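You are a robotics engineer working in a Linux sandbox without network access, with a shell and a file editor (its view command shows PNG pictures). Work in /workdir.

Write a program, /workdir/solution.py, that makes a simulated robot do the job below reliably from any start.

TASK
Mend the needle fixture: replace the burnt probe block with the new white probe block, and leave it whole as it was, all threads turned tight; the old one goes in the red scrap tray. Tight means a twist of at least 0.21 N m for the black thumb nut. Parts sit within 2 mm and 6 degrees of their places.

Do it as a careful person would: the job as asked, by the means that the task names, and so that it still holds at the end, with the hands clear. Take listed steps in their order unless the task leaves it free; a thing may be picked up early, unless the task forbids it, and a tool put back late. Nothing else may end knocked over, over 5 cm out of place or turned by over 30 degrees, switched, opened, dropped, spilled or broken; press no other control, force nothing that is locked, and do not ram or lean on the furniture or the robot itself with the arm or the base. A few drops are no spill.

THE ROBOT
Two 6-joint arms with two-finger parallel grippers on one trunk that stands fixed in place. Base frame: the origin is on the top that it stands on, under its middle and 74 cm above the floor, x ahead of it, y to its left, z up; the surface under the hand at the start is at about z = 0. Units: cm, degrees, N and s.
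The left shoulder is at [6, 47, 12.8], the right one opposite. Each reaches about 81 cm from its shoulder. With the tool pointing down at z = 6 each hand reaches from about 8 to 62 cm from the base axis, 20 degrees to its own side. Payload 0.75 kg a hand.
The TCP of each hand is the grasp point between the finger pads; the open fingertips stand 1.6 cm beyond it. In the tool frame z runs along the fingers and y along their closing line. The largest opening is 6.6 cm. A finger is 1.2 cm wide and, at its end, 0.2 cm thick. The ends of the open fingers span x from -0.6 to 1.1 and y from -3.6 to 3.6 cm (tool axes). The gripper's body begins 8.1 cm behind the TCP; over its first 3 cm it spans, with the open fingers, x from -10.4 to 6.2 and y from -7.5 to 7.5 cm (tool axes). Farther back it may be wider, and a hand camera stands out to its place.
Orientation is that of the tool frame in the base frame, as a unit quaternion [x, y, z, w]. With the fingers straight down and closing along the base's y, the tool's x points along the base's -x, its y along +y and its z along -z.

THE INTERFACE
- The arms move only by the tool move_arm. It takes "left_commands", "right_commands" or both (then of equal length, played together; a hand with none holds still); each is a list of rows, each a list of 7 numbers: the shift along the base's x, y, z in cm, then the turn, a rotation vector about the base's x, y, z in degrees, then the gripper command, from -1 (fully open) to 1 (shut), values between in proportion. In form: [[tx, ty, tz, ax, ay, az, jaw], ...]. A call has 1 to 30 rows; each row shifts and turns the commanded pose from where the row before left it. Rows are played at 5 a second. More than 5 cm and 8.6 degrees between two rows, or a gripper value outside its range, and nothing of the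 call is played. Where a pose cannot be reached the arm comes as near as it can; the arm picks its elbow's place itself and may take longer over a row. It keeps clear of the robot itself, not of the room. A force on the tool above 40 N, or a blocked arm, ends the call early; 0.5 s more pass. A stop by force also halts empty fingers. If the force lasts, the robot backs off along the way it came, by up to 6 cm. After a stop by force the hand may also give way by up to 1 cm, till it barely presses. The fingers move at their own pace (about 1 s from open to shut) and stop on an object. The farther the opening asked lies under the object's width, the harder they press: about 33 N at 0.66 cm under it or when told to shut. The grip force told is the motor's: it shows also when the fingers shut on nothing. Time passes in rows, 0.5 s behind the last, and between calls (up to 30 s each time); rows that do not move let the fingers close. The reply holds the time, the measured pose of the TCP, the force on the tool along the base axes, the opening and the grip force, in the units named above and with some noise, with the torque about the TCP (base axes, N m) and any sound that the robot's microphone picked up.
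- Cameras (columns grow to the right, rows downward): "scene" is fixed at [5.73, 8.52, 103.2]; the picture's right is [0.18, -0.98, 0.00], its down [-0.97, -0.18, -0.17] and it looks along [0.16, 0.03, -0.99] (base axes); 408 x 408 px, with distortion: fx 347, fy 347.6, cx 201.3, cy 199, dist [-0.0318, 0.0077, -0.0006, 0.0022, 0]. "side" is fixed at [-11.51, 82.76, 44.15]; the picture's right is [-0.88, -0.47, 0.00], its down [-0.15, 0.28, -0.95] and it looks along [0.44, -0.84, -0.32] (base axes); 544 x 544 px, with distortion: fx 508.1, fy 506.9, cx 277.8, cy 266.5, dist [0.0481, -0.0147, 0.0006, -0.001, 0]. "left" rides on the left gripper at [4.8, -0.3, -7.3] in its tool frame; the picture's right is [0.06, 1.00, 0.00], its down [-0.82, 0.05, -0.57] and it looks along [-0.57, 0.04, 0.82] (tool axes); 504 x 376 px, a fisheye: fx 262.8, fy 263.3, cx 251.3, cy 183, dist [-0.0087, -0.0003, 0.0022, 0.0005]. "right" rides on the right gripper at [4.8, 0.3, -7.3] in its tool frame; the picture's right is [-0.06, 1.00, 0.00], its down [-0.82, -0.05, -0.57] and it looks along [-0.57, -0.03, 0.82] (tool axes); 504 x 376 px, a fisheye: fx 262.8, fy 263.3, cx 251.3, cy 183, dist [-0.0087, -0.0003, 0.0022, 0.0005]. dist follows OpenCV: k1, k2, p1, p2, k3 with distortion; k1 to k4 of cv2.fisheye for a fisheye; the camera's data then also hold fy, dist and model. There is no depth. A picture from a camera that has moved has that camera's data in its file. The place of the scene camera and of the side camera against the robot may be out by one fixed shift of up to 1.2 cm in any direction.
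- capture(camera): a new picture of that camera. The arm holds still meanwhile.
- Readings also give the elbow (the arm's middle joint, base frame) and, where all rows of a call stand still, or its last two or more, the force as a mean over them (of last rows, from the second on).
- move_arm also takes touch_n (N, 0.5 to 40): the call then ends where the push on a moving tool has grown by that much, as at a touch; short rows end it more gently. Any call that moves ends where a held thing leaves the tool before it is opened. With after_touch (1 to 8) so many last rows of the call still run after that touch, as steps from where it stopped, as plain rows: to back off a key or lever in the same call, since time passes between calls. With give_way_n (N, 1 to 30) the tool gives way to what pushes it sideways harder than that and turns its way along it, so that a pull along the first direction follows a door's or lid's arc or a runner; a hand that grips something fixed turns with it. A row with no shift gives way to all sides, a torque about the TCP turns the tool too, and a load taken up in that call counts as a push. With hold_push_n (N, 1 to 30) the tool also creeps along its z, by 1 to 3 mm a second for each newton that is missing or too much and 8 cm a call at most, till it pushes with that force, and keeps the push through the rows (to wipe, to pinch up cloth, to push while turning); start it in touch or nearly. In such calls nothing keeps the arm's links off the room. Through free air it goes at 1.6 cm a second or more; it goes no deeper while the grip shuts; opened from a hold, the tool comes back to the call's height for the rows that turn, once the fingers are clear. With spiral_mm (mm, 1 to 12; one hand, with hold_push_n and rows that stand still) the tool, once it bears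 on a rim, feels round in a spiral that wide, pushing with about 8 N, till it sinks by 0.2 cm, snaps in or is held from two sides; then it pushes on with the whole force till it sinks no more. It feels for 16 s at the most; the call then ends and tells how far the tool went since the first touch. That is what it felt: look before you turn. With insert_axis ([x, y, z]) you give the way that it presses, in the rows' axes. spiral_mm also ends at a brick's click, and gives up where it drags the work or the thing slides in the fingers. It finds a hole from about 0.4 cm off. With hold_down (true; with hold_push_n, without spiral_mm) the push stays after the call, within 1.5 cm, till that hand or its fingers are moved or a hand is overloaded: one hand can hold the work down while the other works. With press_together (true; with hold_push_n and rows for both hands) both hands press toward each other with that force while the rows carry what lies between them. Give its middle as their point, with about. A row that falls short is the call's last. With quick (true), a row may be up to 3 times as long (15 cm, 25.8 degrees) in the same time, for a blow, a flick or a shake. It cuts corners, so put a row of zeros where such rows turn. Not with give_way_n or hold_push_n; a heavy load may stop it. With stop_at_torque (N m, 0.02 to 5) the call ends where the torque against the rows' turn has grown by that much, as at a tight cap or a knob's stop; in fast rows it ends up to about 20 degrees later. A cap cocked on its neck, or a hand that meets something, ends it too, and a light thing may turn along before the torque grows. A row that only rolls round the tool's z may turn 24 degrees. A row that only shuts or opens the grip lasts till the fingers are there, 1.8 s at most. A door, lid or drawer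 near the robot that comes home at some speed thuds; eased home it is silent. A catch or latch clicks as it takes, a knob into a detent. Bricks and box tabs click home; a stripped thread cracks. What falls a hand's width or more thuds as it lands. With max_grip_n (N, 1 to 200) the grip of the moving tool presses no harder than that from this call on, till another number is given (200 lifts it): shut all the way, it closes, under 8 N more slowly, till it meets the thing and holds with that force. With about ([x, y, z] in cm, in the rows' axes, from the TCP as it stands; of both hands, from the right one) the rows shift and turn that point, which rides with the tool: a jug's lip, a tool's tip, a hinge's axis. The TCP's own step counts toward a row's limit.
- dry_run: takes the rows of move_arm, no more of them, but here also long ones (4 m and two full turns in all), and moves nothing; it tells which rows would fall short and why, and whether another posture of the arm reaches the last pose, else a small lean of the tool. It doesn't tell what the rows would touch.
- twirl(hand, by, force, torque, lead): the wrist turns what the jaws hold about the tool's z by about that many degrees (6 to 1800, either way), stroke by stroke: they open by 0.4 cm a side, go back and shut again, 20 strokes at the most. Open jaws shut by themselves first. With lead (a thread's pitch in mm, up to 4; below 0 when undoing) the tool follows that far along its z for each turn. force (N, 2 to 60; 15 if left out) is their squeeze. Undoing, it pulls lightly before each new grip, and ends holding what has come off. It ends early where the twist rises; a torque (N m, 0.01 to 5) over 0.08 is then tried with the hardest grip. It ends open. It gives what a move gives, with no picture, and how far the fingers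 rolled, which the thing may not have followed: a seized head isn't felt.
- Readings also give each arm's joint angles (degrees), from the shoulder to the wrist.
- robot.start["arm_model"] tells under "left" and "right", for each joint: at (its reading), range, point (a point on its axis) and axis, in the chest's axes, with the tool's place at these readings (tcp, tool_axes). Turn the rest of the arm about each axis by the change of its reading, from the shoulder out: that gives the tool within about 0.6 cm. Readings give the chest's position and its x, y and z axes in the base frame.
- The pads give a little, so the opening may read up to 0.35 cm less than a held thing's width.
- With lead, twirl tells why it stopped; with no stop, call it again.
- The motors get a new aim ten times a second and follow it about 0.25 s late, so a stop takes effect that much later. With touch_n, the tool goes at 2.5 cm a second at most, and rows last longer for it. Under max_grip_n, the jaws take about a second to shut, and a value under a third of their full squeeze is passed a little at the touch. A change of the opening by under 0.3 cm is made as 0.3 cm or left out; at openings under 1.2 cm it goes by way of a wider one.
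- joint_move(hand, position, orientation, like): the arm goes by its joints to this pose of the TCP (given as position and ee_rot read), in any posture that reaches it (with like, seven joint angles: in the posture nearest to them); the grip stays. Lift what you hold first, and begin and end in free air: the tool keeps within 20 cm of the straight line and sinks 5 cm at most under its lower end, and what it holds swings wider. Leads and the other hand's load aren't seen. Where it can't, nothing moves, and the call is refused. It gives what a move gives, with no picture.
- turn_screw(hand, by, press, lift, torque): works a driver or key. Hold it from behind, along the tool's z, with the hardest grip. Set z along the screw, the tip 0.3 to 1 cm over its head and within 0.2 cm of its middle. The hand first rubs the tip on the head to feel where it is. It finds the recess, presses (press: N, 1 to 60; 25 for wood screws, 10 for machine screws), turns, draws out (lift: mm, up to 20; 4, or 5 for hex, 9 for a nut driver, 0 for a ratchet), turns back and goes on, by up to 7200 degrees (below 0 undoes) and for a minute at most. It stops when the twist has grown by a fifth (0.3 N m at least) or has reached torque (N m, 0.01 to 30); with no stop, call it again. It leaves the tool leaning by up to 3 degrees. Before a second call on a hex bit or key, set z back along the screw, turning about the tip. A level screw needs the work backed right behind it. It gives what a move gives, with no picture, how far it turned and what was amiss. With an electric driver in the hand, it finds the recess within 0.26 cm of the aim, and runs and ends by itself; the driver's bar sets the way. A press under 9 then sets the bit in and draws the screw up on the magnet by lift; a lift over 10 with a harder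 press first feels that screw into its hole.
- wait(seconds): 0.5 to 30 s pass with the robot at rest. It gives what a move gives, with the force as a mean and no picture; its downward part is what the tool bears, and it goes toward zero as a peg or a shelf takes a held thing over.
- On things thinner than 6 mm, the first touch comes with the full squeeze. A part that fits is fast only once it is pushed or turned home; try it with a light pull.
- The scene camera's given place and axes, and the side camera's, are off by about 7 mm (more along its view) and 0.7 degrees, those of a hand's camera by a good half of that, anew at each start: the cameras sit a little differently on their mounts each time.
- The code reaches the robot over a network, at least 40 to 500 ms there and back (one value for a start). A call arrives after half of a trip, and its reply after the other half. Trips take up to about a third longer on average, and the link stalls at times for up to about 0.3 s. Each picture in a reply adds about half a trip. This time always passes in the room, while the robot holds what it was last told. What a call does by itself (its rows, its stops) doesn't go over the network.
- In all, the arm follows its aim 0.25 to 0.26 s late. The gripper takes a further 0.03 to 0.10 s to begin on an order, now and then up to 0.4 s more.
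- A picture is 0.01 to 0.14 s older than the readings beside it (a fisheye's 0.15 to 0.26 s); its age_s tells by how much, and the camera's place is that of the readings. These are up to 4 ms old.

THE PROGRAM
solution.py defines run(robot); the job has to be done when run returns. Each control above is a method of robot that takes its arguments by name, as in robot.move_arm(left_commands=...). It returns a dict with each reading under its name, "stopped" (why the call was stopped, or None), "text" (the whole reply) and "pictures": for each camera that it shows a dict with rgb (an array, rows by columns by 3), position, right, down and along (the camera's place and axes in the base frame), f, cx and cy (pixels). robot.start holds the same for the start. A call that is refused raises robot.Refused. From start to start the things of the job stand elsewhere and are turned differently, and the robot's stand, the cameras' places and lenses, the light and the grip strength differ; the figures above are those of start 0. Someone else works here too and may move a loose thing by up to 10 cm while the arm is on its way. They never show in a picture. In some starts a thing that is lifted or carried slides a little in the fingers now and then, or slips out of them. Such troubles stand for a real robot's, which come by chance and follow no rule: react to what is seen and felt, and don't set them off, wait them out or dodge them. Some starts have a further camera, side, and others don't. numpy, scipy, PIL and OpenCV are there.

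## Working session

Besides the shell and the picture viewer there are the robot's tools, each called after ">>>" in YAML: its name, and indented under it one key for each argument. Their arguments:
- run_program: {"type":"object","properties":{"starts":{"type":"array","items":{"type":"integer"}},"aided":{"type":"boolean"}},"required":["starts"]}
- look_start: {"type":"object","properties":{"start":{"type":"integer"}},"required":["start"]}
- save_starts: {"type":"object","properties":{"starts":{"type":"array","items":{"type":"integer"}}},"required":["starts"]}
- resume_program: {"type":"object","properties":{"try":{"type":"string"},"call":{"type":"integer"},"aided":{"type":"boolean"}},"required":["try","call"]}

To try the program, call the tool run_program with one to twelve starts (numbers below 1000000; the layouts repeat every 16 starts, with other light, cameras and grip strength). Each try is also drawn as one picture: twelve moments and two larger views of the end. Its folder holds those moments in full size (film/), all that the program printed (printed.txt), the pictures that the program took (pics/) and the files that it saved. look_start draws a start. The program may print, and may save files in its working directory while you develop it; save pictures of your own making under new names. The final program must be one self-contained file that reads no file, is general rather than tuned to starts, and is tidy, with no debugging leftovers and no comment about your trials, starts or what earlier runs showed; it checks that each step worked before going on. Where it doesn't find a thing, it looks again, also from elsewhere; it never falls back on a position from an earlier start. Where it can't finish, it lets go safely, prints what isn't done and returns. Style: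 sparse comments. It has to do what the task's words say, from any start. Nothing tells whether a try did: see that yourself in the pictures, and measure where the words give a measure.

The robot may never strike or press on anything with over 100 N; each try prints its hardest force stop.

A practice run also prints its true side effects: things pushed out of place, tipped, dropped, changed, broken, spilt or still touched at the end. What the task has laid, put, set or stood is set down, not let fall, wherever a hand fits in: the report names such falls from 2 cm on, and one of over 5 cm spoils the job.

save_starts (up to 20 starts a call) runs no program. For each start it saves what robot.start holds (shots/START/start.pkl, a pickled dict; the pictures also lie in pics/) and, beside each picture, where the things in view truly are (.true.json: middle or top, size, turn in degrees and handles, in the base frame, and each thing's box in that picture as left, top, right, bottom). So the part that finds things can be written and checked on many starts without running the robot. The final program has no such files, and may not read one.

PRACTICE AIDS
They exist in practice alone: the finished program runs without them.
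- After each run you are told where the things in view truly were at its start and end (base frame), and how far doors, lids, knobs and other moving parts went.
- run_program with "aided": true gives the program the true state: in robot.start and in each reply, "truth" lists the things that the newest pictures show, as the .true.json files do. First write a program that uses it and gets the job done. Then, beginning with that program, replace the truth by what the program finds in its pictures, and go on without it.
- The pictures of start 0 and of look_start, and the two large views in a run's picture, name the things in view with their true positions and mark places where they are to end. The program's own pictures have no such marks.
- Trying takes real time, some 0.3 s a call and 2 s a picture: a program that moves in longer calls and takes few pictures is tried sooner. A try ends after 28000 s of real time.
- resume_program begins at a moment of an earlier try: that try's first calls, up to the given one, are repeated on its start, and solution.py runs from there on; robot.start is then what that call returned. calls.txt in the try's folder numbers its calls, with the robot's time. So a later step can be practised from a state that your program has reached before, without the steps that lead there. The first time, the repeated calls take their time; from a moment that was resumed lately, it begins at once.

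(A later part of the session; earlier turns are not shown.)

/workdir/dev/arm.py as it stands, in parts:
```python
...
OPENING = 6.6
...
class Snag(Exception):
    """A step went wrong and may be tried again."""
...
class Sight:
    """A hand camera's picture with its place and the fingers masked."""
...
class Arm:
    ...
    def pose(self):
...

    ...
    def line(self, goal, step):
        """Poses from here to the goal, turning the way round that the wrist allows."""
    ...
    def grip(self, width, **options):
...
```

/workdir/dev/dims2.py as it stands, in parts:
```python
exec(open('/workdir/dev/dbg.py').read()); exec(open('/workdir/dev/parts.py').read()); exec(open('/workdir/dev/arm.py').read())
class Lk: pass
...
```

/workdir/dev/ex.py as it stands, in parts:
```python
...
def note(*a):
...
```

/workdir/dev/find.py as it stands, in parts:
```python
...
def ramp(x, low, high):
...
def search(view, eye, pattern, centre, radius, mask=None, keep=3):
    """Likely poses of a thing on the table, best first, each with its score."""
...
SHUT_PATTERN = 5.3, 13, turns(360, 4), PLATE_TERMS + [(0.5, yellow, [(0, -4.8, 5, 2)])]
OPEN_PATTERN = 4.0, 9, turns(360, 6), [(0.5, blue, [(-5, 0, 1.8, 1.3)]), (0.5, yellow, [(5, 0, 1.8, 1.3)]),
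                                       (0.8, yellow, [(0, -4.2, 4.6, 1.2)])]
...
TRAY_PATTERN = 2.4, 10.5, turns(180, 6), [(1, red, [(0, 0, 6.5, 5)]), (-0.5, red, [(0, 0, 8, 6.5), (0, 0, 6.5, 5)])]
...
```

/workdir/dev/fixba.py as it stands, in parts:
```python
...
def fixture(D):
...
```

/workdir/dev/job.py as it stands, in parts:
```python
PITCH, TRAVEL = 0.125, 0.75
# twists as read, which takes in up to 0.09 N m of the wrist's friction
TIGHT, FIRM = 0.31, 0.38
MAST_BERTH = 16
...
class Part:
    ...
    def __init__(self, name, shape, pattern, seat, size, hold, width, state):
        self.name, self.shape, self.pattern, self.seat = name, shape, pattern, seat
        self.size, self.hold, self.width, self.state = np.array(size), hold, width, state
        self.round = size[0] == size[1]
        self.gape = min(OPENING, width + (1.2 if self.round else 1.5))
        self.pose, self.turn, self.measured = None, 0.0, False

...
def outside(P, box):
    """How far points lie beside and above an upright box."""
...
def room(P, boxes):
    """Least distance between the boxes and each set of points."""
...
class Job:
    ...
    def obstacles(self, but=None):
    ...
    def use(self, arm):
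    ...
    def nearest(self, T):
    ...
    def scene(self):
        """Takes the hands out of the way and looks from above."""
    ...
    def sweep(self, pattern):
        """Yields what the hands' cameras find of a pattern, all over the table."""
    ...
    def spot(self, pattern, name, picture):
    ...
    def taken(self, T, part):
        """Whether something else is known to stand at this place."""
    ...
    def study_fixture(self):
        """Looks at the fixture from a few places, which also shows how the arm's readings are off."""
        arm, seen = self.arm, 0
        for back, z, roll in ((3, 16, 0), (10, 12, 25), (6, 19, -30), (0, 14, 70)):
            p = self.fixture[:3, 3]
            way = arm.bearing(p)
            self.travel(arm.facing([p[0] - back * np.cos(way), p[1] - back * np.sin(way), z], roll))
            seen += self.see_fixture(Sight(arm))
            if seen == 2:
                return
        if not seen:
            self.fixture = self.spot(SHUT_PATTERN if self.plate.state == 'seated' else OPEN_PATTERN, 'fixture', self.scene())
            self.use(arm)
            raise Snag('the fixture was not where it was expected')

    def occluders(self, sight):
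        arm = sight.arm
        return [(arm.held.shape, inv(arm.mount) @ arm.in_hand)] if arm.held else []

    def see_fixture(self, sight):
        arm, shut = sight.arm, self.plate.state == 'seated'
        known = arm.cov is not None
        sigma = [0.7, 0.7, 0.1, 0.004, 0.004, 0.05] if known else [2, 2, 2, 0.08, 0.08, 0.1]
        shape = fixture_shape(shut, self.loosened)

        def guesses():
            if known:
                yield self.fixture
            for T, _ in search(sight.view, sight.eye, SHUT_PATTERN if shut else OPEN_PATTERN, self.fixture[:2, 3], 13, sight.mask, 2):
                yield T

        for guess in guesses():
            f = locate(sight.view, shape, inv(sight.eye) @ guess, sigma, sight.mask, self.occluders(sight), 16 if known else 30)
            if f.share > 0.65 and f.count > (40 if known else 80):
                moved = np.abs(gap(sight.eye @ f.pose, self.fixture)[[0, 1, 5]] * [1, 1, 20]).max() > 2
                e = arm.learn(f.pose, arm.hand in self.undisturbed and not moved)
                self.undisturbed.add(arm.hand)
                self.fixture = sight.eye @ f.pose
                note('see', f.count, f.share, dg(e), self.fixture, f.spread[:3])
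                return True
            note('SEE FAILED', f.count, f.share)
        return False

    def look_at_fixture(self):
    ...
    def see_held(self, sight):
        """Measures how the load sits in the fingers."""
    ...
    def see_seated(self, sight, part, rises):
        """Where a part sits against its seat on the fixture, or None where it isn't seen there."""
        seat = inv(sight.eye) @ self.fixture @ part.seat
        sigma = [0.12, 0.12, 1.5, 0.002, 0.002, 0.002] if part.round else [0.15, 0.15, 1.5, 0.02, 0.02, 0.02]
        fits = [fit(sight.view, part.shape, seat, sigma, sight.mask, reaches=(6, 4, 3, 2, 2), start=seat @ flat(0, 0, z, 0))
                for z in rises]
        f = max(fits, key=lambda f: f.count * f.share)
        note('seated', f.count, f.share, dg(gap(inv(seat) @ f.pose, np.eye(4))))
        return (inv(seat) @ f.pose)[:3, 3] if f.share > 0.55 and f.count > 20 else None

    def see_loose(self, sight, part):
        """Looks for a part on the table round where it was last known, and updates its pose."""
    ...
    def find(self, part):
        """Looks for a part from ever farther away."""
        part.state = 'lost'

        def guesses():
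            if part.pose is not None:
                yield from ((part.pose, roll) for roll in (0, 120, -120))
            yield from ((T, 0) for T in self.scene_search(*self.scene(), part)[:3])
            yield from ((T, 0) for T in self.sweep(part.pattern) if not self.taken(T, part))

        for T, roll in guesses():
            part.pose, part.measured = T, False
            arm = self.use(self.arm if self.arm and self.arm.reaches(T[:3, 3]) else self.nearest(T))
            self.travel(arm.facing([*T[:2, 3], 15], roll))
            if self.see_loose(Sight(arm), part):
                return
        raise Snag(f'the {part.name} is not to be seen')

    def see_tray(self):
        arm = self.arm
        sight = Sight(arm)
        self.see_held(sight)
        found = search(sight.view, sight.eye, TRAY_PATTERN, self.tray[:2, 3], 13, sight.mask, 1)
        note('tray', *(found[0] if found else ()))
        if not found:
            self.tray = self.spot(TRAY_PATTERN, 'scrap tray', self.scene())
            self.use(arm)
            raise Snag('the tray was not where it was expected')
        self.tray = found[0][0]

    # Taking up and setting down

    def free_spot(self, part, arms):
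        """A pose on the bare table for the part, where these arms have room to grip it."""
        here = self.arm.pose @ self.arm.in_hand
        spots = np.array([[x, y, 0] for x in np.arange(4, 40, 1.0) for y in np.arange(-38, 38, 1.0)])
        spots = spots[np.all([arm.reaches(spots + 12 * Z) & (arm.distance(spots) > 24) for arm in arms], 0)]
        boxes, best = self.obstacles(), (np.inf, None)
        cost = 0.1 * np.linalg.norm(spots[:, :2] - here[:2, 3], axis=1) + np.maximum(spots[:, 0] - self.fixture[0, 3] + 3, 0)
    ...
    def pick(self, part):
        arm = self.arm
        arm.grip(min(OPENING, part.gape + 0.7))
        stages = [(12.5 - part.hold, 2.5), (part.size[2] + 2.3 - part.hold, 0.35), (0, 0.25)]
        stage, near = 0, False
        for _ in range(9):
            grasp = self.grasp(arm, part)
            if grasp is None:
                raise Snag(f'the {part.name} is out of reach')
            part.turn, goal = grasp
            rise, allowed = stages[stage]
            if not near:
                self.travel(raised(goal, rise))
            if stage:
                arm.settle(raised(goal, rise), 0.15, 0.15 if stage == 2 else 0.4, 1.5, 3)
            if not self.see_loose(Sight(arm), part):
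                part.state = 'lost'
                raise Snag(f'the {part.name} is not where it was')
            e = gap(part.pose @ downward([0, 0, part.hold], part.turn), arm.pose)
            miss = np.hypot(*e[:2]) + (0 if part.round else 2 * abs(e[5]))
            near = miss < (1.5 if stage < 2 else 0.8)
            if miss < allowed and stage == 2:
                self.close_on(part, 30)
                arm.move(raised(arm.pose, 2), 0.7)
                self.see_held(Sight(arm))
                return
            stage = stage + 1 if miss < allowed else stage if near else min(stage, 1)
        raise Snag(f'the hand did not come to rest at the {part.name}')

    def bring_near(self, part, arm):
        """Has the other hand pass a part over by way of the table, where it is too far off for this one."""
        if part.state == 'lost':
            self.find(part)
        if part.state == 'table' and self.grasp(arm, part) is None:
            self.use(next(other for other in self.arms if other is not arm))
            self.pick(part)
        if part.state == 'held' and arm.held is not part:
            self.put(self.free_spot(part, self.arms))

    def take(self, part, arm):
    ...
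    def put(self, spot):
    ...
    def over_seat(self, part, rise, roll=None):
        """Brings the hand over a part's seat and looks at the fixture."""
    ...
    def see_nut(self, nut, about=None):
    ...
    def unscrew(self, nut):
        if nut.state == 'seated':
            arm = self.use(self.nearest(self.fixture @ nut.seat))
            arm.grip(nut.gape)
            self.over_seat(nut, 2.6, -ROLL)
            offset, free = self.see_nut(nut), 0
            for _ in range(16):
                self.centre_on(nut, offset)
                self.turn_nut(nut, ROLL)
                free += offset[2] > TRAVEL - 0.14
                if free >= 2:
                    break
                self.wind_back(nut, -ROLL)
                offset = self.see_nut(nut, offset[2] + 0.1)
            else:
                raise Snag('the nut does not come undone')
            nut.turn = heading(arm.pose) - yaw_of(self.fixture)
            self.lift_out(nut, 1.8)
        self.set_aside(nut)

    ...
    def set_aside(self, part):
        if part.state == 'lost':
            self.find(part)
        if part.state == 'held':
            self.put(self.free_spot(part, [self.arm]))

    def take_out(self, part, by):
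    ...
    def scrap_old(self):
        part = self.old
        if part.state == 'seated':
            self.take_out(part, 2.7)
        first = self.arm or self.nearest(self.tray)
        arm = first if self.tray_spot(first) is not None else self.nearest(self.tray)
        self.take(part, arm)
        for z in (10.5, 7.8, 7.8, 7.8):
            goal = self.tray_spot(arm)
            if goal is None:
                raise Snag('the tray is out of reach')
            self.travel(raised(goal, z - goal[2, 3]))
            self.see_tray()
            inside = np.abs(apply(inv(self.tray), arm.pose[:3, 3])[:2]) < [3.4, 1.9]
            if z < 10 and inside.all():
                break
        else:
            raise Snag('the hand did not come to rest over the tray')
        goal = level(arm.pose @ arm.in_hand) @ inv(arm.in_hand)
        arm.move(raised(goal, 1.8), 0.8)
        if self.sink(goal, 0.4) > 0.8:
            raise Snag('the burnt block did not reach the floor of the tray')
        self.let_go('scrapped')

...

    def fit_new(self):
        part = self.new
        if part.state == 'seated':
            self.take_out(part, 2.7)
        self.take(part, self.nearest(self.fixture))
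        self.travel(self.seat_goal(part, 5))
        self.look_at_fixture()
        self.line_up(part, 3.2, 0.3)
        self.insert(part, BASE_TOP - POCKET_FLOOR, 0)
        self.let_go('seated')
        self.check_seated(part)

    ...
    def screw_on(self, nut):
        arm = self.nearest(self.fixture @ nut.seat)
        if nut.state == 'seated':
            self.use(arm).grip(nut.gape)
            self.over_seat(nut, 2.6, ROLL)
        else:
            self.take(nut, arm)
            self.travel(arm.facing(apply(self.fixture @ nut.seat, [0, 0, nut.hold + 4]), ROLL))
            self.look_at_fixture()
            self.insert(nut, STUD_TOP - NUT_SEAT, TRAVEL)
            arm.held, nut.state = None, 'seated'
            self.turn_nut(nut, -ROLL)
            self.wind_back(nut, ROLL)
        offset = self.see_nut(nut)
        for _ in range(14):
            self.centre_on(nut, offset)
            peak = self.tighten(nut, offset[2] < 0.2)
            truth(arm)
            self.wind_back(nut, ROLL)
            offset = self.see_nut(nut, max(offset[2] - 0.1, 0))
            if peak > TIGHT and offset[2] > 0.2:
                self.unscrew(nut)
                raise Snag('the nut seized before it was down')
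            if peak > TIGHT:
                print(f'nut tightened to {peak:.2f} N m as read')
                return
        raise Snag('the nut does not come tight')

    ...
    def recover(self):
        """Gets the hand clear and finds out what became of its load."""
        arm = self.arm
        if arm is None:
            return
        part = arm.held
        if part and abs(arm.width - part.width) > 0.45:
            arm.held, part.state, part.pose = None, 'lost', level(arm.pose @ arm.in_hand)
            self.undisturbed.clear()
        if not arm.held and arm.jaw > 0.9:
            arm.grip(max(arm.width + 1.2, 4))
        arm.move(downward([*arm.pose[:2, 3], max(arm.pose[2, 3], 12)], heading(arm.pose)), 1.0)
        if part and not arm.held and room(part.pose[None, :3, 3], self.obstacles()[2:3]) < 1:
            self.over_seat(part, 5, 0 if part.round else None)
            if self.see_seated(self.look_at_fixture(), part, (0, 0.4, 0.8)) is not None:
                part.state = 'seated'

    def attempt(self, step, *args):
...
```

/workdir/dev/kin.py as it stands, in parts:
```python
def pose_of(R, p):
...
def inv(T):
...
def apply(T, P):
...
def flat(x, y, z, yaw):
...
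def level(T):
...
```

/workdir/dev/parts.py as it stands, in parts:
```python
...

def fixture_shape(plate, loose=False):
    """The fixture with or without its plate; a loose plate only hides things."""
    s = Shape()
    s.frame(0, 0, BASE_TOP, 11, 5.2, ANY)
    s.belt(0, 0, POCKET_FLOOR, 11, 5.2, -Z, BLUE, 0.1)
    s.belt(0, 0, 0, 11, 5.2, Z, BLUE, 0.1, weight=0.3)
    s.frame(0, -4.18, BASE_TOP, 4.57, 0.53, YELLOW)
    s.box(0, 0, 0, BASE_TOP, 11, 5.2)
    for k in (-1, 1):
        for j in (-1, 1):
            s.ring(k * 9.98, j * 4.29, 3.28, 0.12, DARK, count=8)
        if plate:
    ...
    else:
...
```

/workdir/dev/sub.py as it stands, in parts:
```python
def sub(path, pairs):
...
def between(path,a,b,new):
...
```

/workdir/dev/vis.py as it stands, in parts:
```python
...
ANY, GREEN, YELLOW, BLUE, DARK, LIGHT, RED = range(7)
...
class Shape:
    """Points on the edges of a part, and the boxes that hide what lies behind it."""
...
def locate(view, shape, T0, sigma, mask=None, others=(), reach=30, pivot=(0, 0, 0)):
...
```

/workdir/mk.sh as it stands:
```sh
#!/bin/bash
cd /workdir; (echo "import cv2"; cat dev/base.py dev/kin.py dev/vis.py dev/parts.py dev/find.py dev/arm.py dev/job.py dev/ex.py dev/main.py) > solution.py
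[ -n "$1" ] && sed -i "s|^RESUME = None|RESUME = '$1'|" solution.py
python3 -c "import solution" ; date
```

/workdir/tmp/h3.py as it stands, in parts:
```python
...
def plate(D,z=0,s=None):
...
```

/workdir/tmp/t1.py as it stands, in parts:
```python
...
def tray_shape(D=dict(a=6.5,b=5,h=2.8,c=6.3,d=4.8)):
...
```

```bash
cd /workdir; cat > tmp/ed.py <<'E'
exec(open('/workdir/dev/sub.py').read())
J='/workdir/dev/job.py'
sub('/workdir/dev/parts.py',[("def fixture_shape(", '''def tray_shape():
    s = Shape()
    for n, t, h, w in ((X, Y, 6.5, 5), (Y, X, 5, 6.5)):
        for out in (-n, n):
            rim, foot, wall = h * out + 2.8 * Z, (h - 0.2) * out, out - 0.07 * Z
            s.line(rim - w * t, rim + w * t, -out, Z, RED, hidden=wall, trim=1)
            s.line(foot - w * t, foot + w * t, Z, wall, RED, trim=1.2)
    return s


def fixture_shape(''')])
sub(J,[("PITCH, TRAVEL = 0.125, 0.75","TRAVEL = 0.75"),
("self.pose, self.turn, self.measured = None, 0.0, False","self.pose, self.turn, self.measured, self.home = None, 0.0, False, None"),
("""        arm, shut = sight.arm, self.plate.state == 'seated'
""","""        arm, shut = sight.arm, self.plate.state in ('seated', 'lost')
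"""),
("""            for T, _ in search(sight.view, sight.eye, SHUT_PATTERN if shut else OPEN_PATTERN, self.fixture[:2, 3], 13, sight.mask, 2):
                yield T
""","""            for pattern in self.fixture_patterns():
                yield from (T for T, _ in search(sight.view, sight.eye, pattern, self.fixture[:2, 3], 13, sight.mask, 2))
"""),
("self.spot(SHUT_PATTERN if self.plate.state == 'seated' else OPEN_PATTERN, 'fixture', self.scene())","self.spot(self.fixture_patterns()[0], 'fixture', self.scene())"),
("    def occluders(self","""    def fixture_patterns(self):
        return {'seated': [SHUT_PATTERN], 'lost': [OPEN_PATTERN, SHUT_PATTERN]}.get(self.plate.state, [OPEN_PATTERN])

    def occluders(self"""),
("""        f = max(fits, key=lambda f: f.count * f.share)
        note('seated',""","""        if max(f.share for f in fits) < 0.7:
            fits += [locate(sight.view, part.shape, seat @ flat(0, 0, z, 0), [0.4, 0.4, 0.15] + sigma[3:], sight.mask, reach=14) for z in rises]
        f = max(fits, key=lambda f: f.count * f.share)
        note('seated',"""),
("""            offset, free = self.see_nut(nut), 0
""","""            offset, free = self.see_nut(nut), 0
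            if nut.home is None:
                nut.home = min(offset[2], 0.1)
"""),
("""                free += offset[2] > TRAVEL - 0.14
                if free >= 2:
""","""                free += ramp(offset[2] - nut.home, TRAVEL - 0.3, TRAVEL - 0.05)
                if free > 1.8:
"""),
("if peak > TIGHT and offset[2] > 0.2:","if peak > TIGHT and offset[2] > 0.28:"),
("TIGHT, FIRM = 0.31, 0.38","TIGHT, FIRM = 0.32, 0.36"),
("""        if not self.see_loose(Sight(arm), part):
            part.state = 'lost'

""","""        if not self.see_loose(Sight(arm), part):
            part.state = 'lost'
            raise Snag(f'the {part.name} is not where it was put')

"""),
("""        if part.state == 'lost':
            self.find(part)
        if part.state == 'held':
            self.put(self.free_spot(part, [self.arm]))""","""        if part.state == 'held':
            self.put(self.free_spot(part, [self.arm]))"""),
("""        if part.state == 'seated':
            self.take_out(part, 2.7)
        first =""","""        if part.state == 'scrapped':
            return
        if part.state == 'seated':
            self.take_out(part, 2.7)
        first ="""),
("""        for z in (10.5, 7.8, 7.8, 7.8):""","""        for z in (10.5, 7.8, 7.8, 7.8, 7.8):"""),
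("""            self.see_tray()
            inside = np.abs(apply(inv(self.tray), arm.pose[:3, 3])[:2]) < [3.4, 1.9]
            if z < 10 and inside.all():""","""            sure = self.see_tray()
            inside = np.abs(apply(inv(self.tray), arm.pose[:3, 3])[:2]) < [3.4, 1.9]
            if z < 10 and sure and inside.all():"""),
("""        if part.state == 'seated':
            self.take_out(part, 2.7)
        self.take(part, self.nearest(self.fixture))""","""        if part.state == 'seated':
            if self.sits_home(part):
                return
            self.take_out(part, 2.7)
        self.take(part, self.nearest(self.fixture))"""),
("""        if part.state == 'seated':
            self.take_out(part, 5.4)
        self.take(part, self.nearest(self.fixture))""","""        if part.state == 'seated':
            if self.sits_home(part):
                return
            self.take_out(part, 5.4)
        self.take(part, self.nearest(self.fixture))"""),
("    def fit_new(self):","""    def sits_home(self, part):
        self.use(self.nearest(self.fixture)).grip(part.gape)
        offset = self.see_seated(self.over_seat(part, 4), part, (0, 0.5, 1.0))
        return offset is not None and offset[2] < 0.15

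    def fit_new(self):"""),
("""        part.state = 'lost'

        def guesses():""","""        part.state = 'lost'
        if part.pose is not None and outside(part.pose[:3, 3], (self.fixture @ part.seat, 0, 0, 0))[0] < 3:
            self.use(self.nearest(self.fixture @ part.seat)).grip(OPENING)
            if self.see_seated(self.over_seat(part, 4, 0 if part.round else None), part, (0, 0.4, 0.8)) is not None:
                part.state = 'seated'
                return

        def guesses():"""),
("""        if part and not arm.held and room(part.pose[None, :3, 3], self.obstacles()[2:3]) < 1:
            self.over_seat(part, 5, 0 if part.round else None)
            if self.see_seated(self.look_at_fixture(), part, (0, 0.4, 0.8)) is not None:
                part.state = 'seated'
""","""        for part in self.parts:
            if part.state == 'lost' and part.pose is not None:
                self.find(part)
"""),
("""            yield from ((T, 0) for T in self.sweep(part.pattern) if not self.taken(T, part))""","""            yield from ((T, 0) for T in self.sweep(part.pattern) if not self.taken(T, part) and T[0, 3] < 44)"""),
("""        for T, roll in guesses():
            part.pose, part.measured = T, False
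""","""        last = part.pose
        for T, roll in guesses():
            part.pose, part.measured = T, False
"""),
("""                return
        raise Snag(f'the {part.name} is not to be seen')""","""                return
        part.pose = last
        raise Snag(f'the {part.name} is not to be seen')"""),
])
between(J,"    def see_tray(self):","    # Taking up and setting down",'''    def see_tray(self):
        """Updates the tray's pose; tells whether its ends were in sight as well as its sides."""
        arm = self.arm
        sight = Sight(arm)
        self.see_held(sight)
        found = [T for T, _ in search(sight.view, sight.eye, TRAY_PATTERN, self.tray[:2, 3], 13, sight.mask, 1)]
        for T in [self.tray] + found + [pose_of(self.tray[:3, :3], T[:3, 3]) for T in found]:
            f = locate(sight.view, tray_shape(), inv(sight.eye) @ T, [2, 2, 0.4, 0.02, 0.02, 0.2], sight.mask, self.occluders(sight), 40)
            note('tray', f.count, f.share, sight.eye @ f.pose, f.spread[:2])
            if f.share > 0.75 and f.count > 30:
                self.tray = level(sight.eye @ f.pose)
                return f.spread[:2].max() < 0.5
        self.tray = self.spot(TRAY_PATTERN, 'scrap tray', self.scene())
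        self.use(arm)
        raise Snag('the tray was not where it was expected')

''')
E
python3 tmp/ed.py && ./mk.sh; cat dev/sub.py
```

```text
def sub(path, pairs):
    path='/workdir/dev/'+path; s=open(path).read()
    for a,b in pairs:
        assert s.count(a)==1,(path,a,s.count(a))
        s=s.replace(a,b)
    open(path,'w').write(s)
def between(path,a,b,new):
    path='/workdir/dev/'+path; s=open(path).read()
    assert s.count(a)==1,(a,s.count(a)); i=s.index(a); j=s.index(b,i+len(a)) if b else len(s)
    open(path,'w').write(s[:i]+new+s[j:])Traceback (most recent call last):
  File "/workdir/tmp/ed.py", line 3, in <module>
    sub('/workdir/dev/parts.py',[("def fixture_shape(", '''def tray_shape():
    ~~~^^^^^^^^^^^^^^^^^^^^^^^^^^^^^^^^^^^^^^^^^^^^^^^^^^^^^^^^^^^^^^^^^^^^^
        s = Shape()
        ^^^^^^^^^^^
    ...<7 lines>...
    
    
    def fixture_shape(''')])
    ^^^^^^^^^^^^^^^^^^^^^^^^
  File "<string>", line 2, in sub
FileNotFoundError: [Errno 2] No such file or directory: '/workdir/dev//workdir/dev/parts.py'
```

```bash
cd /workdir; sed -i "s|'/workdir/dev/job.py'|'job.py'|; s|'/workdir/dev/parts.py'|'parts.py'|" tmp/ed.py; python3 tmp/ed.py && ./mk.sh
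```

```text
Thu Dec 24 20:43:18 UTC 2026
```

>>> run_program:
  starts: [5,2,7,8,9,10,11,12,13,14,15]
  aided: true

```text
start 5: the program ran to its end; ended at 821 s after 421 calls; force stops 0; side effects: none; picture: runs/021_start5/film.png
truly, at the start (base frame, cm): needle fixture middle [34.2, 1.5, 3.5], turned -98.0 degrees; blue probe block middle [34.5, 6.5, 3.9], turned -98.0 degrees; white probe block middle [32.5, -21.9, 2.1], turned 46.0 degrees; yellow probe block middle [33.1, -3.4, 3.9], turned -98.0 degrees; green guide plate middle [33.8, 1.5, 4.3], turned -98.0 degrees; black thumb nut middle [35.0, 10.3, 6.4], turned -98.0 degrees; black thumb nut middle [32.6, -7.2, 6.4], turned -98.0 degrees; burnt probe block middle [33.8, 1.5, 3.9], turned -98.0 degrees; red scrap tray top [15.9, -15.3, 0.4], turned -125.0 degrees; red scrap tray middle [15.9, -15.3, 1.4], turned -125.0 degrees; fixture leaflet middle [54.7, -8.0, 13.3], turned -89.0 degrees
truly, at the end (base frame, cm): needle fixture middle [34.1, 1.5, 3.5], turned -98.0 degrees; blue probe block middle [34.4, 6.5, 3.9], turned -98.0 degrees; white probe block middle [33.8, 1.6, 3.9], turned 82.0 degrees; yellow probe block middle [33.1, -3.4, 3.9], turned -98.0 degrees; green guide plate middle [33.8, 1.6, 4.3], turned -98.0 degrees; black thumb nut middle [35.0, 10.3, 6.4], turned 99.0 degrees; black thumb nut middle [32.6, -7.2, 6.4], turned 40.0 degrees; burnt probe block middle [16.0, -15.3, 2.5], turned -35.0 degrees; red scrap tray top [15.9, -15.3, 0.4], turned -125.0 degrees; needle bin middle [58.5, 42.0, 3.0], turned -90.0 degrees; red scrap tray middle [15.9, -15.3, 1.4], turned -125.0 degrees; fixture leaflet middle [54.7, -8.0, 13.3], turned -89.0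 degrees
 6.8]-170/0 burnt[16.0, -15.3, 2.5]-35/0
[388 744] see 125 1.00 [-0.    0.   -0.01 -0.01 -0.   -0.  ] [ 33.9    1.38   0.01 -98.29   0.01] [0.02 0.02 0.03]
[388 744] seated 59 0.87 [ 0.05 -0.03  0.27  0.    0.    0.  ]
[389 746] centre [-0.04  0.1   0.08  0.12 -0.17 -0.04] [0.12 1.15 0.27 0.06 0.07 0.13]
[390 750] turned False [3.2 4.1 0.4] 0.04 2.88 159.20
      truth needl[34.1, 1.5, 3.5]-98/0 white[33.8, 1.6, 3.9]82/0 green[33.8, 1.6, 4.3]-98/0 black[35.0, 10.3, 6.4]99/0 black[32.6, -7.2, 6.7]-127/0 burnt[16.0, -15.3, 2.5]-35/0
[394 756] see 126 1.00 [-0.    0.   -0.   -0.02 -0.01 -0.  ] [ 33.92   1.35   0.01 -98.37   0.02] [0.02 0.02 0.03]
[394 756] seated 57 0.84 [ 0.04 -0.02  0.19  0.    0.   -0.  ]
[396 760] centre [ 0.05  0.09 -0.09  0.    0.16  0.07] [0.12 1.13 0.31 0.05 0.08 0.13]
[398 769] turned False [3.2 5.7 2.6] 0.02 2.81 159.54
      truth needl[34.1, 1.5, 3.5]-98/0 white[33.8, 1.6, 3.9]82/0 green[33.8, 1.6, 4.3]-98/0 black[35.0, 10.3, 6.4]99/0 black[32.6, -7.2, 6.6]-85/0 burnt[16.0, -15.3, 2.5]-35/0
[402 775] see 123 1.00 [-0.    0.    0.   -0.03 -0.02 -0.  ] [ 33.9    1.38   0.   -98.22   0.04] [0.02 0.02 0.03]
[402 775] seated 56 0.82 [ 0.05 -0.02  0.06  0.    0.    0.  ]
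[404 778] centre [ 0.02 -0.01 -0.05  0.15  0.09  0.06] [0.13 1.14 0.32 0.05 0.09 0.13]
[406 787] turned False [-2.1 -5.5  0. ] 0.04 2.88 159.65
      truth needl[34.1, 1.5, 3.5]-98/0 white[33.8, 1.6, 3.9]82/0 green[33.8, 1.6, 4.3]-98/0 black[35.0, 10.3, 6.4]99/0 black[32.6, -7.2, 6.5]-45/0 burnt[16.0, -15.3, 2.5]-35/0
[410 793] see 126 1.00 [-0.01  0.   -0.01 -0.03 -0.04 -0.  ] [ 33.92   1.34   0.01 -98.4    0.05] [0.02 0.02 0.03]
[410 793] seated 49 0.72 [ 0.03 -0.01 -0.01  0.    0.   -0.  ]
[411 795] centre [-0.02 -0.07  0.18  0.07 -0.05  0.21] [0.14 1.16 0.29 0.05 0.08 0.18]
[412 802] turned True [1.  2.4 6.1] -0.15 2.81 104.64
[413 803] turned False [ 1.5  1.  -2.4] 0.17 2.81 107.59
[414 805] turned False [-0.9 -1.  -2.7] 0.25 2.81 112.19
[415 806] turned False [-2.9 -3.5 -5.9] 0.35 2.81 117.47
[416 808] turned False [-0.7 -1.1  2. ] 0.45 2.81 121.94
      truth needl[34.1, 1.5, 3.5]-98/0 white[33.8, 1.6, 3.9]82/0 green[33.8, 1.6, 4.3]-98/0 black[35.0, 10.3, 6.4]99/0 black[32.6, -7.2, 6.4]40/0 burnt[16.0, -15.3, 2.5]-35/0
[420 814] see 134 0.99 [-0.01  0.   -0.06 -0.02 -0.06 -0.  ] [ 33.89   1.38   0.06 -98.23   0.06] [0.02 0.02 0.03]
[420 814] seated 54 0.79 [ 0.04 -0.02 -0.15  0.    0.   -0.  ]
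nut tightened to 0.45 N m as read
MARK 10 call 420
[421 821] ALL DONE

start 2: the program ran to its end; ended at 689 s after 406 calls; force stops 0; side effects: none; picture: runs/021_start2/film.png
truly, at the start (base frame, cm): needle fixture middle [31.6, 3.8, 3.5], turned -90.0 degrees; blue probe block middle [31.3, 8.8, 3.9], turned -90.0 degrees; white probe block middle [24.2, -23.4, 2.1], turned 140.0 degrees; yellow probe block middle [31.3, -1.2, 3.9], turned -90.0 degrees; green guide plate middle [31.3, 3.8, 4.3], turned -90.0 degrees; black thumb nut middle [31.3, 12.6, 6.4], turned -90.0 degrees; black thumb nut middle [31.3, -5.0, 6.4], turned -90.0 degrees; burnt probe block middle [31.3, 3.8, 3.9], turned -90.0 degrees; red scrap tray top [13.7, -6.3, 0.4], turned -112.0 degrees; fixture leaflet middle [55.7, -12.8, 13.3], turned -106.0 degrees; red scrap tray middle [13.7, -6.3, 1.4], turned -112.0 degrees
truly, at the end (base frame, cm): needle fixture middle [31.5, 3.9, 3.5], turned -89.0 degrees; blue probe block middle [31.0, 8.9, 3.9], turned -89.0 degrees; white probe block middle [31.1, 3.9, 3.9], turned 91.0 degrees; yellow probe block middle [31.2, -1.1, 3.9], turned -89.0 degrees; green guide plate middle [31.1, 3.9, 4.3], turned -89.0 degrees; black thumb nut middle [31.0, 12.7, 6.4], turned 99.0 degrees; black thumb nut middle [31.2, -4.9, 6.4], turned 57.0 degrees; burnt probe block middle [13.6, -6.3, 2.5], turned -22.0 degrees; red scrap tray top [13.7, -6.3, 0.4], turned -112.0 degrees; needle bin middle [63.5, 42.0, 3.0], turned -90.0 degrees; fixture leaflet middle [55.7, -12.8, 13.3], turned -106.0 degrees; red scrap tray middle [13.7, -6.3, 1.4], turned -112.0 degrees
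6.4]99/0 black[31.3, -4.9, 6.8]-150/0 burnt[13.6, -6.3, 2.5]-22/0
[371 618] see 137 1.00 [ 0.01  0.03 -0.01 -0.16  0.05  0.  ] [ 30.73   4.02   0.03 -87.74   0.16] [0.02 0.02 0.03]
[371 618] seated 65 0.96 [0.02 0.   0.4  0.   0.   0.  ]
[372 619] centre [-0.01 -0.11 -0.09  0.05 -0.04 -0.13] [0.09 1.22 0.37 0.12 0.23 0.17]
[373 623] turned False [ 0.8  0.3 10.8] 0.02 2.85 159.21
      truth needl[31.5, 3.9, 3.5]-89/0 white[31.1, 3.9, 3.9]91/0 green[31.1, 3.9, 4.3]-89/0 black[31.0, 12.7, 6.4]99/0 black[31.3, -4.9, 6.7]-110/0 burnt[13.6, -6.3, 2.5]-22/0
[377 629] see 125 1.00 [ 0.01  0.02  0.   -0.15  0.06  0.  ] [ 30.81   4.     0.02 -88.     0.15] [0.02 0.02 0.03]
[377 629] seated 59 0.87 [0.01 0.01 0.3  0.   0.   0.  ]
[380 633] centre [-0.06 -0.02 -0.18 -0.21 -0.01 -0.12] [0.12 1.25 0.3  0.12 0.17 0.2 ]
[381 637] turned False [0.2 1.8 4.8] 0.08 2.88 159.46
      truth needl[31.5, 3.9, 3.5]-89/0 white[31.1, 3.9, 3.9]91/0 green[31.1, 3.9, 4.3]-89/0 black[31.0, 12.7, 6.4]99/0 black[31.3, -4.9, 6.6]-68/0 burnt[13.6, -6.3, 2.5]-22/0
[385 644] see 134 1.00 [ 0.01  0.03 -0.   -0.18  0.06  0.  ] [ 30.78   3.96   0.03 -87.94   0.18] [0.02 0.02 0.03]
[385 644] seated 55 0.81 [0.   0.01 0.2  0.   0.   0.  ]
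[388 648] centre [ 0.05 -0.04 -0.03  0.03 -0.04  0.09] [0.14 1.23 0.3  0.12 0.15 0.23]
[390 658] turned False [ 1.3  0.7 -5.6] 0.02 2.82 159.16
      truth needl[31.5, 3.9, 3.5]-89/0 white[31.1, 3.9, 3.9]91/0 green[31.1, 3.9, 4.3]-89/0 black[31.0, 12.7, 6.4]99/0 black[31.2, -4.9, 6.5]-26/0 burnt[13.6, -6.3, 2.5]-22/0
[394 663] see 133 1.00 [ 0.01  0.03 -0.01 -0.15  0.07  0.  ] [ 30.78   3.95   0.03 -88.04   0.15] [0.02 0.02 0.03]
[394 663] seated 58 0.85 [-0.    0.01  0.09  0.   -0.    0.  ]
[395 664] centre [-0.01 -0.01  0.24  0.21 -0.21 -0.02] [0.14 1.25 0.3  0.12 0.17 0.23]
[396 671] turned True [0.8 1.9 2.2] -0.17 2.88 101.03
[397 672] turned False [-2.2 -3.5 -1.1] 0.23 2.88 103.32
[398 673] turned False [ 0.1  0.  -0.6] 0.31 2.88 107.82
[399 675] turned False [1.9 2.  3.3] 0.36 2.88 112.49
[400 676] turned False [0.7 0.6 0.9] 0.41 2.88 118.11
      truth needl[31.5, 3.9, 3.5]-89/0 white[31.1, 3.9, 3.9]91/0 green[31.1, 3.9, 4.3]-89/0 black[31.0, 12.7, 6.4]99/0 black[31.2, -4.9, 6.4]57/0 burnt[13.6, -6.3, 2.5]-22/0
[404 681] see 141 1.00 [ 0.02  0.03  0.05 -0.16  0.09  0.  ] [ 30.78   3.93  -0.02 -87.95   0.17] [0.02 0.02 0.03]
[404 681] seated 65 0.96 [ 0.    0.01 -0.02 -0.   -0.   -0.  ]
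nut tightened to 0.41 N m as read
MARK 10 call 404
[406 689] ALL DONE

start 7: the program ran to its end; ended at 727 s after 403 calls; force stops 0; side effects: none; picture: runs/021_start7/film.png
truly, at the start (base frame, cm): needle fixture middle [36.6, 2.5, 3.5], turned -84.0 degrees; blue probe block middle [35.8, 7.5, 3.9], turned -84.0 degrees; white probe block middle [26.5, -13.2, 2.1], turned 135.0 degrees; yellow probe block middle [36.8, -2.5, 3.9], turned -84.0 degrees; green guide plate middle [36.3, 2.5, 4.3], turned -84.0 degrees; black thumb nut middle [35.4, 11.2, 6.4], turned -84.0 degrees; black thumb nut middle [37.1, -6.3, 6.4], turned -84.0 degrees; burnt probe block middle [36.3, 2.5, 3.9], turned -84.0 degrees; red scrap tray top [14.3, 0.5, 0.4], turned -13.0 degrees; fixture leaflet middle [60.1, -8.8, 13.3], turned -89.0 degrees; red scrap tray middle [14.3, 0.5, 1.4], turned -13.0 degrees
truly, at the end (base frame, cm): needle fixture middle [36.5, 2.5, 3.5], turned -84.0 degrees; blue probe block middle [35.6, 7.5, 3.9], turned -84.0 degrees; white probe block middle [36.1, 2.5, 3.9], turned -83.0 degrees; yellow probe block middle [36.7, -2.5, 3.9], turned -84.0 degrees; green guide plate middle [36.1, 2.6, 4.3], turned -84.0 degrees; black thumb nut middle [35.2, 11.2, 6.4], turned 97.0 degrees; black thumb nut middle [37.1, -6.3, 6.4], turned 46.0 degrees; burnt probe block middle [15.6, 0.5, 2.5], turned -103.0 degrees; red scrap tray top [14.3, 0.5, 0.4], turned -13.0 degrees; needle bin middle [63.5, 52.0, 3.0], turned -90.0 degrees
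6.2, 6.8]-171/0 burnt[15.6, 0.5, 2.5]-103/0
[372 659] see 136 1.00 [ 0.    0.06 -0.   -0.33  0.    0.  ] [ 35.95   2.32   0.05 -82.05   0.31] [0.01 0.02 0.03]
[372 659] seated 67 0.99 [ 0.01 -0.01  0.33  0.    0.    0.  ]
[374 662] centre [-0.   -0.02  0.07 -0.11  0.08 -0.02] [0.08 1.09 0.45 0.05 0.24 0.09]
[375 666] turned False [-0.5  0.   3.1] 0.05 2.81 158.99
      truth needl[36.5, 2.5, 3.5]-84/0 white[36.1, 2.5, 3.9]-83/0 green[36.1, 2.6, 4.3]-84/0 black[35.2, 11.3, 6.4]97/0 black[37.1, -6.2, 6.7]-129/0 burnt[15.6, 0.5, 2.5]-103/0
[379 672] see 138 1.00 [ 0.    0.06 -0.01 -0.34  0.    0.  ] [ 35.96   2.3    0.06 -81.79   0.32] [0.01 0.02 0.03]
[379 672] seated 63 0.93 [ 0.01 -0.03  0.23  0.    0.    0.  ]
[380 673] centre [-0.02  0.12  0.18  0.27 -0.14  0.09] [0.08 1.12 0.44 0.05 0.22 0.09]
[381 678] turned False [1.7 2.7 4.8] 0.00 2.89 159.18
      truth needl[36.5, 2.5, 3.5]-84/0 white[36.1, 2.5, 3.9]-83/0 green[36.1, 2.6, 4.3]-84/0 black[35.2, 11.3, 6.4]97/0 black[37.1, -6.2, 6.6]-89/0 burnt[15.6, 0.5, 2.5]-103/0
[385 683] see 122 1.00 [ 0.    0.06  0.   -0.38  0.01  0.  ] [ 35.93   2.32   0.05 -81.82   0.36] [0.02 0.02 0.04]
[385 683] seated 58 0.85 [ 0.01 -0.01  0.11  0.    0.    0.  ]
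[386 685] centre [-0.08 -0.07  0.15  0.13 -0.06  0.19] [0.08 1.15 0.43 0.05 0.23 0.09]
[388 694] turned False [ 0.  -0.1  7.5] 0.06 2.89 159.08
      truth needl[36.5, 2.5, 3.5]-84/0 white[36.1, 2.5, 3.9]-83/0 green[36.1, 2.6, 4.3]-84/0 black[35.2, 11.3, 6.4]97/0 black[37.1, -6.2, 6.5]-47/0 burnt[15.6, 0.5, 2.5]-103/0
[392 699] see 126 1.00 [ 0.    0.06  0.   -0.39  0.01  0.  ] [ 35.94   2.32   0.05 -81.99   0.37] [0.02 0.02 0.03]
[392 699] seated 59 0.87 [ 0.   -0.01  0.01  0.   -0.    0.  ]
[393 701] centre [ 0.09  0.03  0.09  0.1  -0.06  0.16] [0.08 1.15 0.46 0.06 0.25 0.09]
[394 709] turned True [-0.3  2.4  2. ] -0.13 2.81 90.23
[395 711] turned False [3.  2.5 1.6] 0.25 2.81 93.07
[396 712] turned False [2.1 2.6 1.1] 0.31 2.81 97.90
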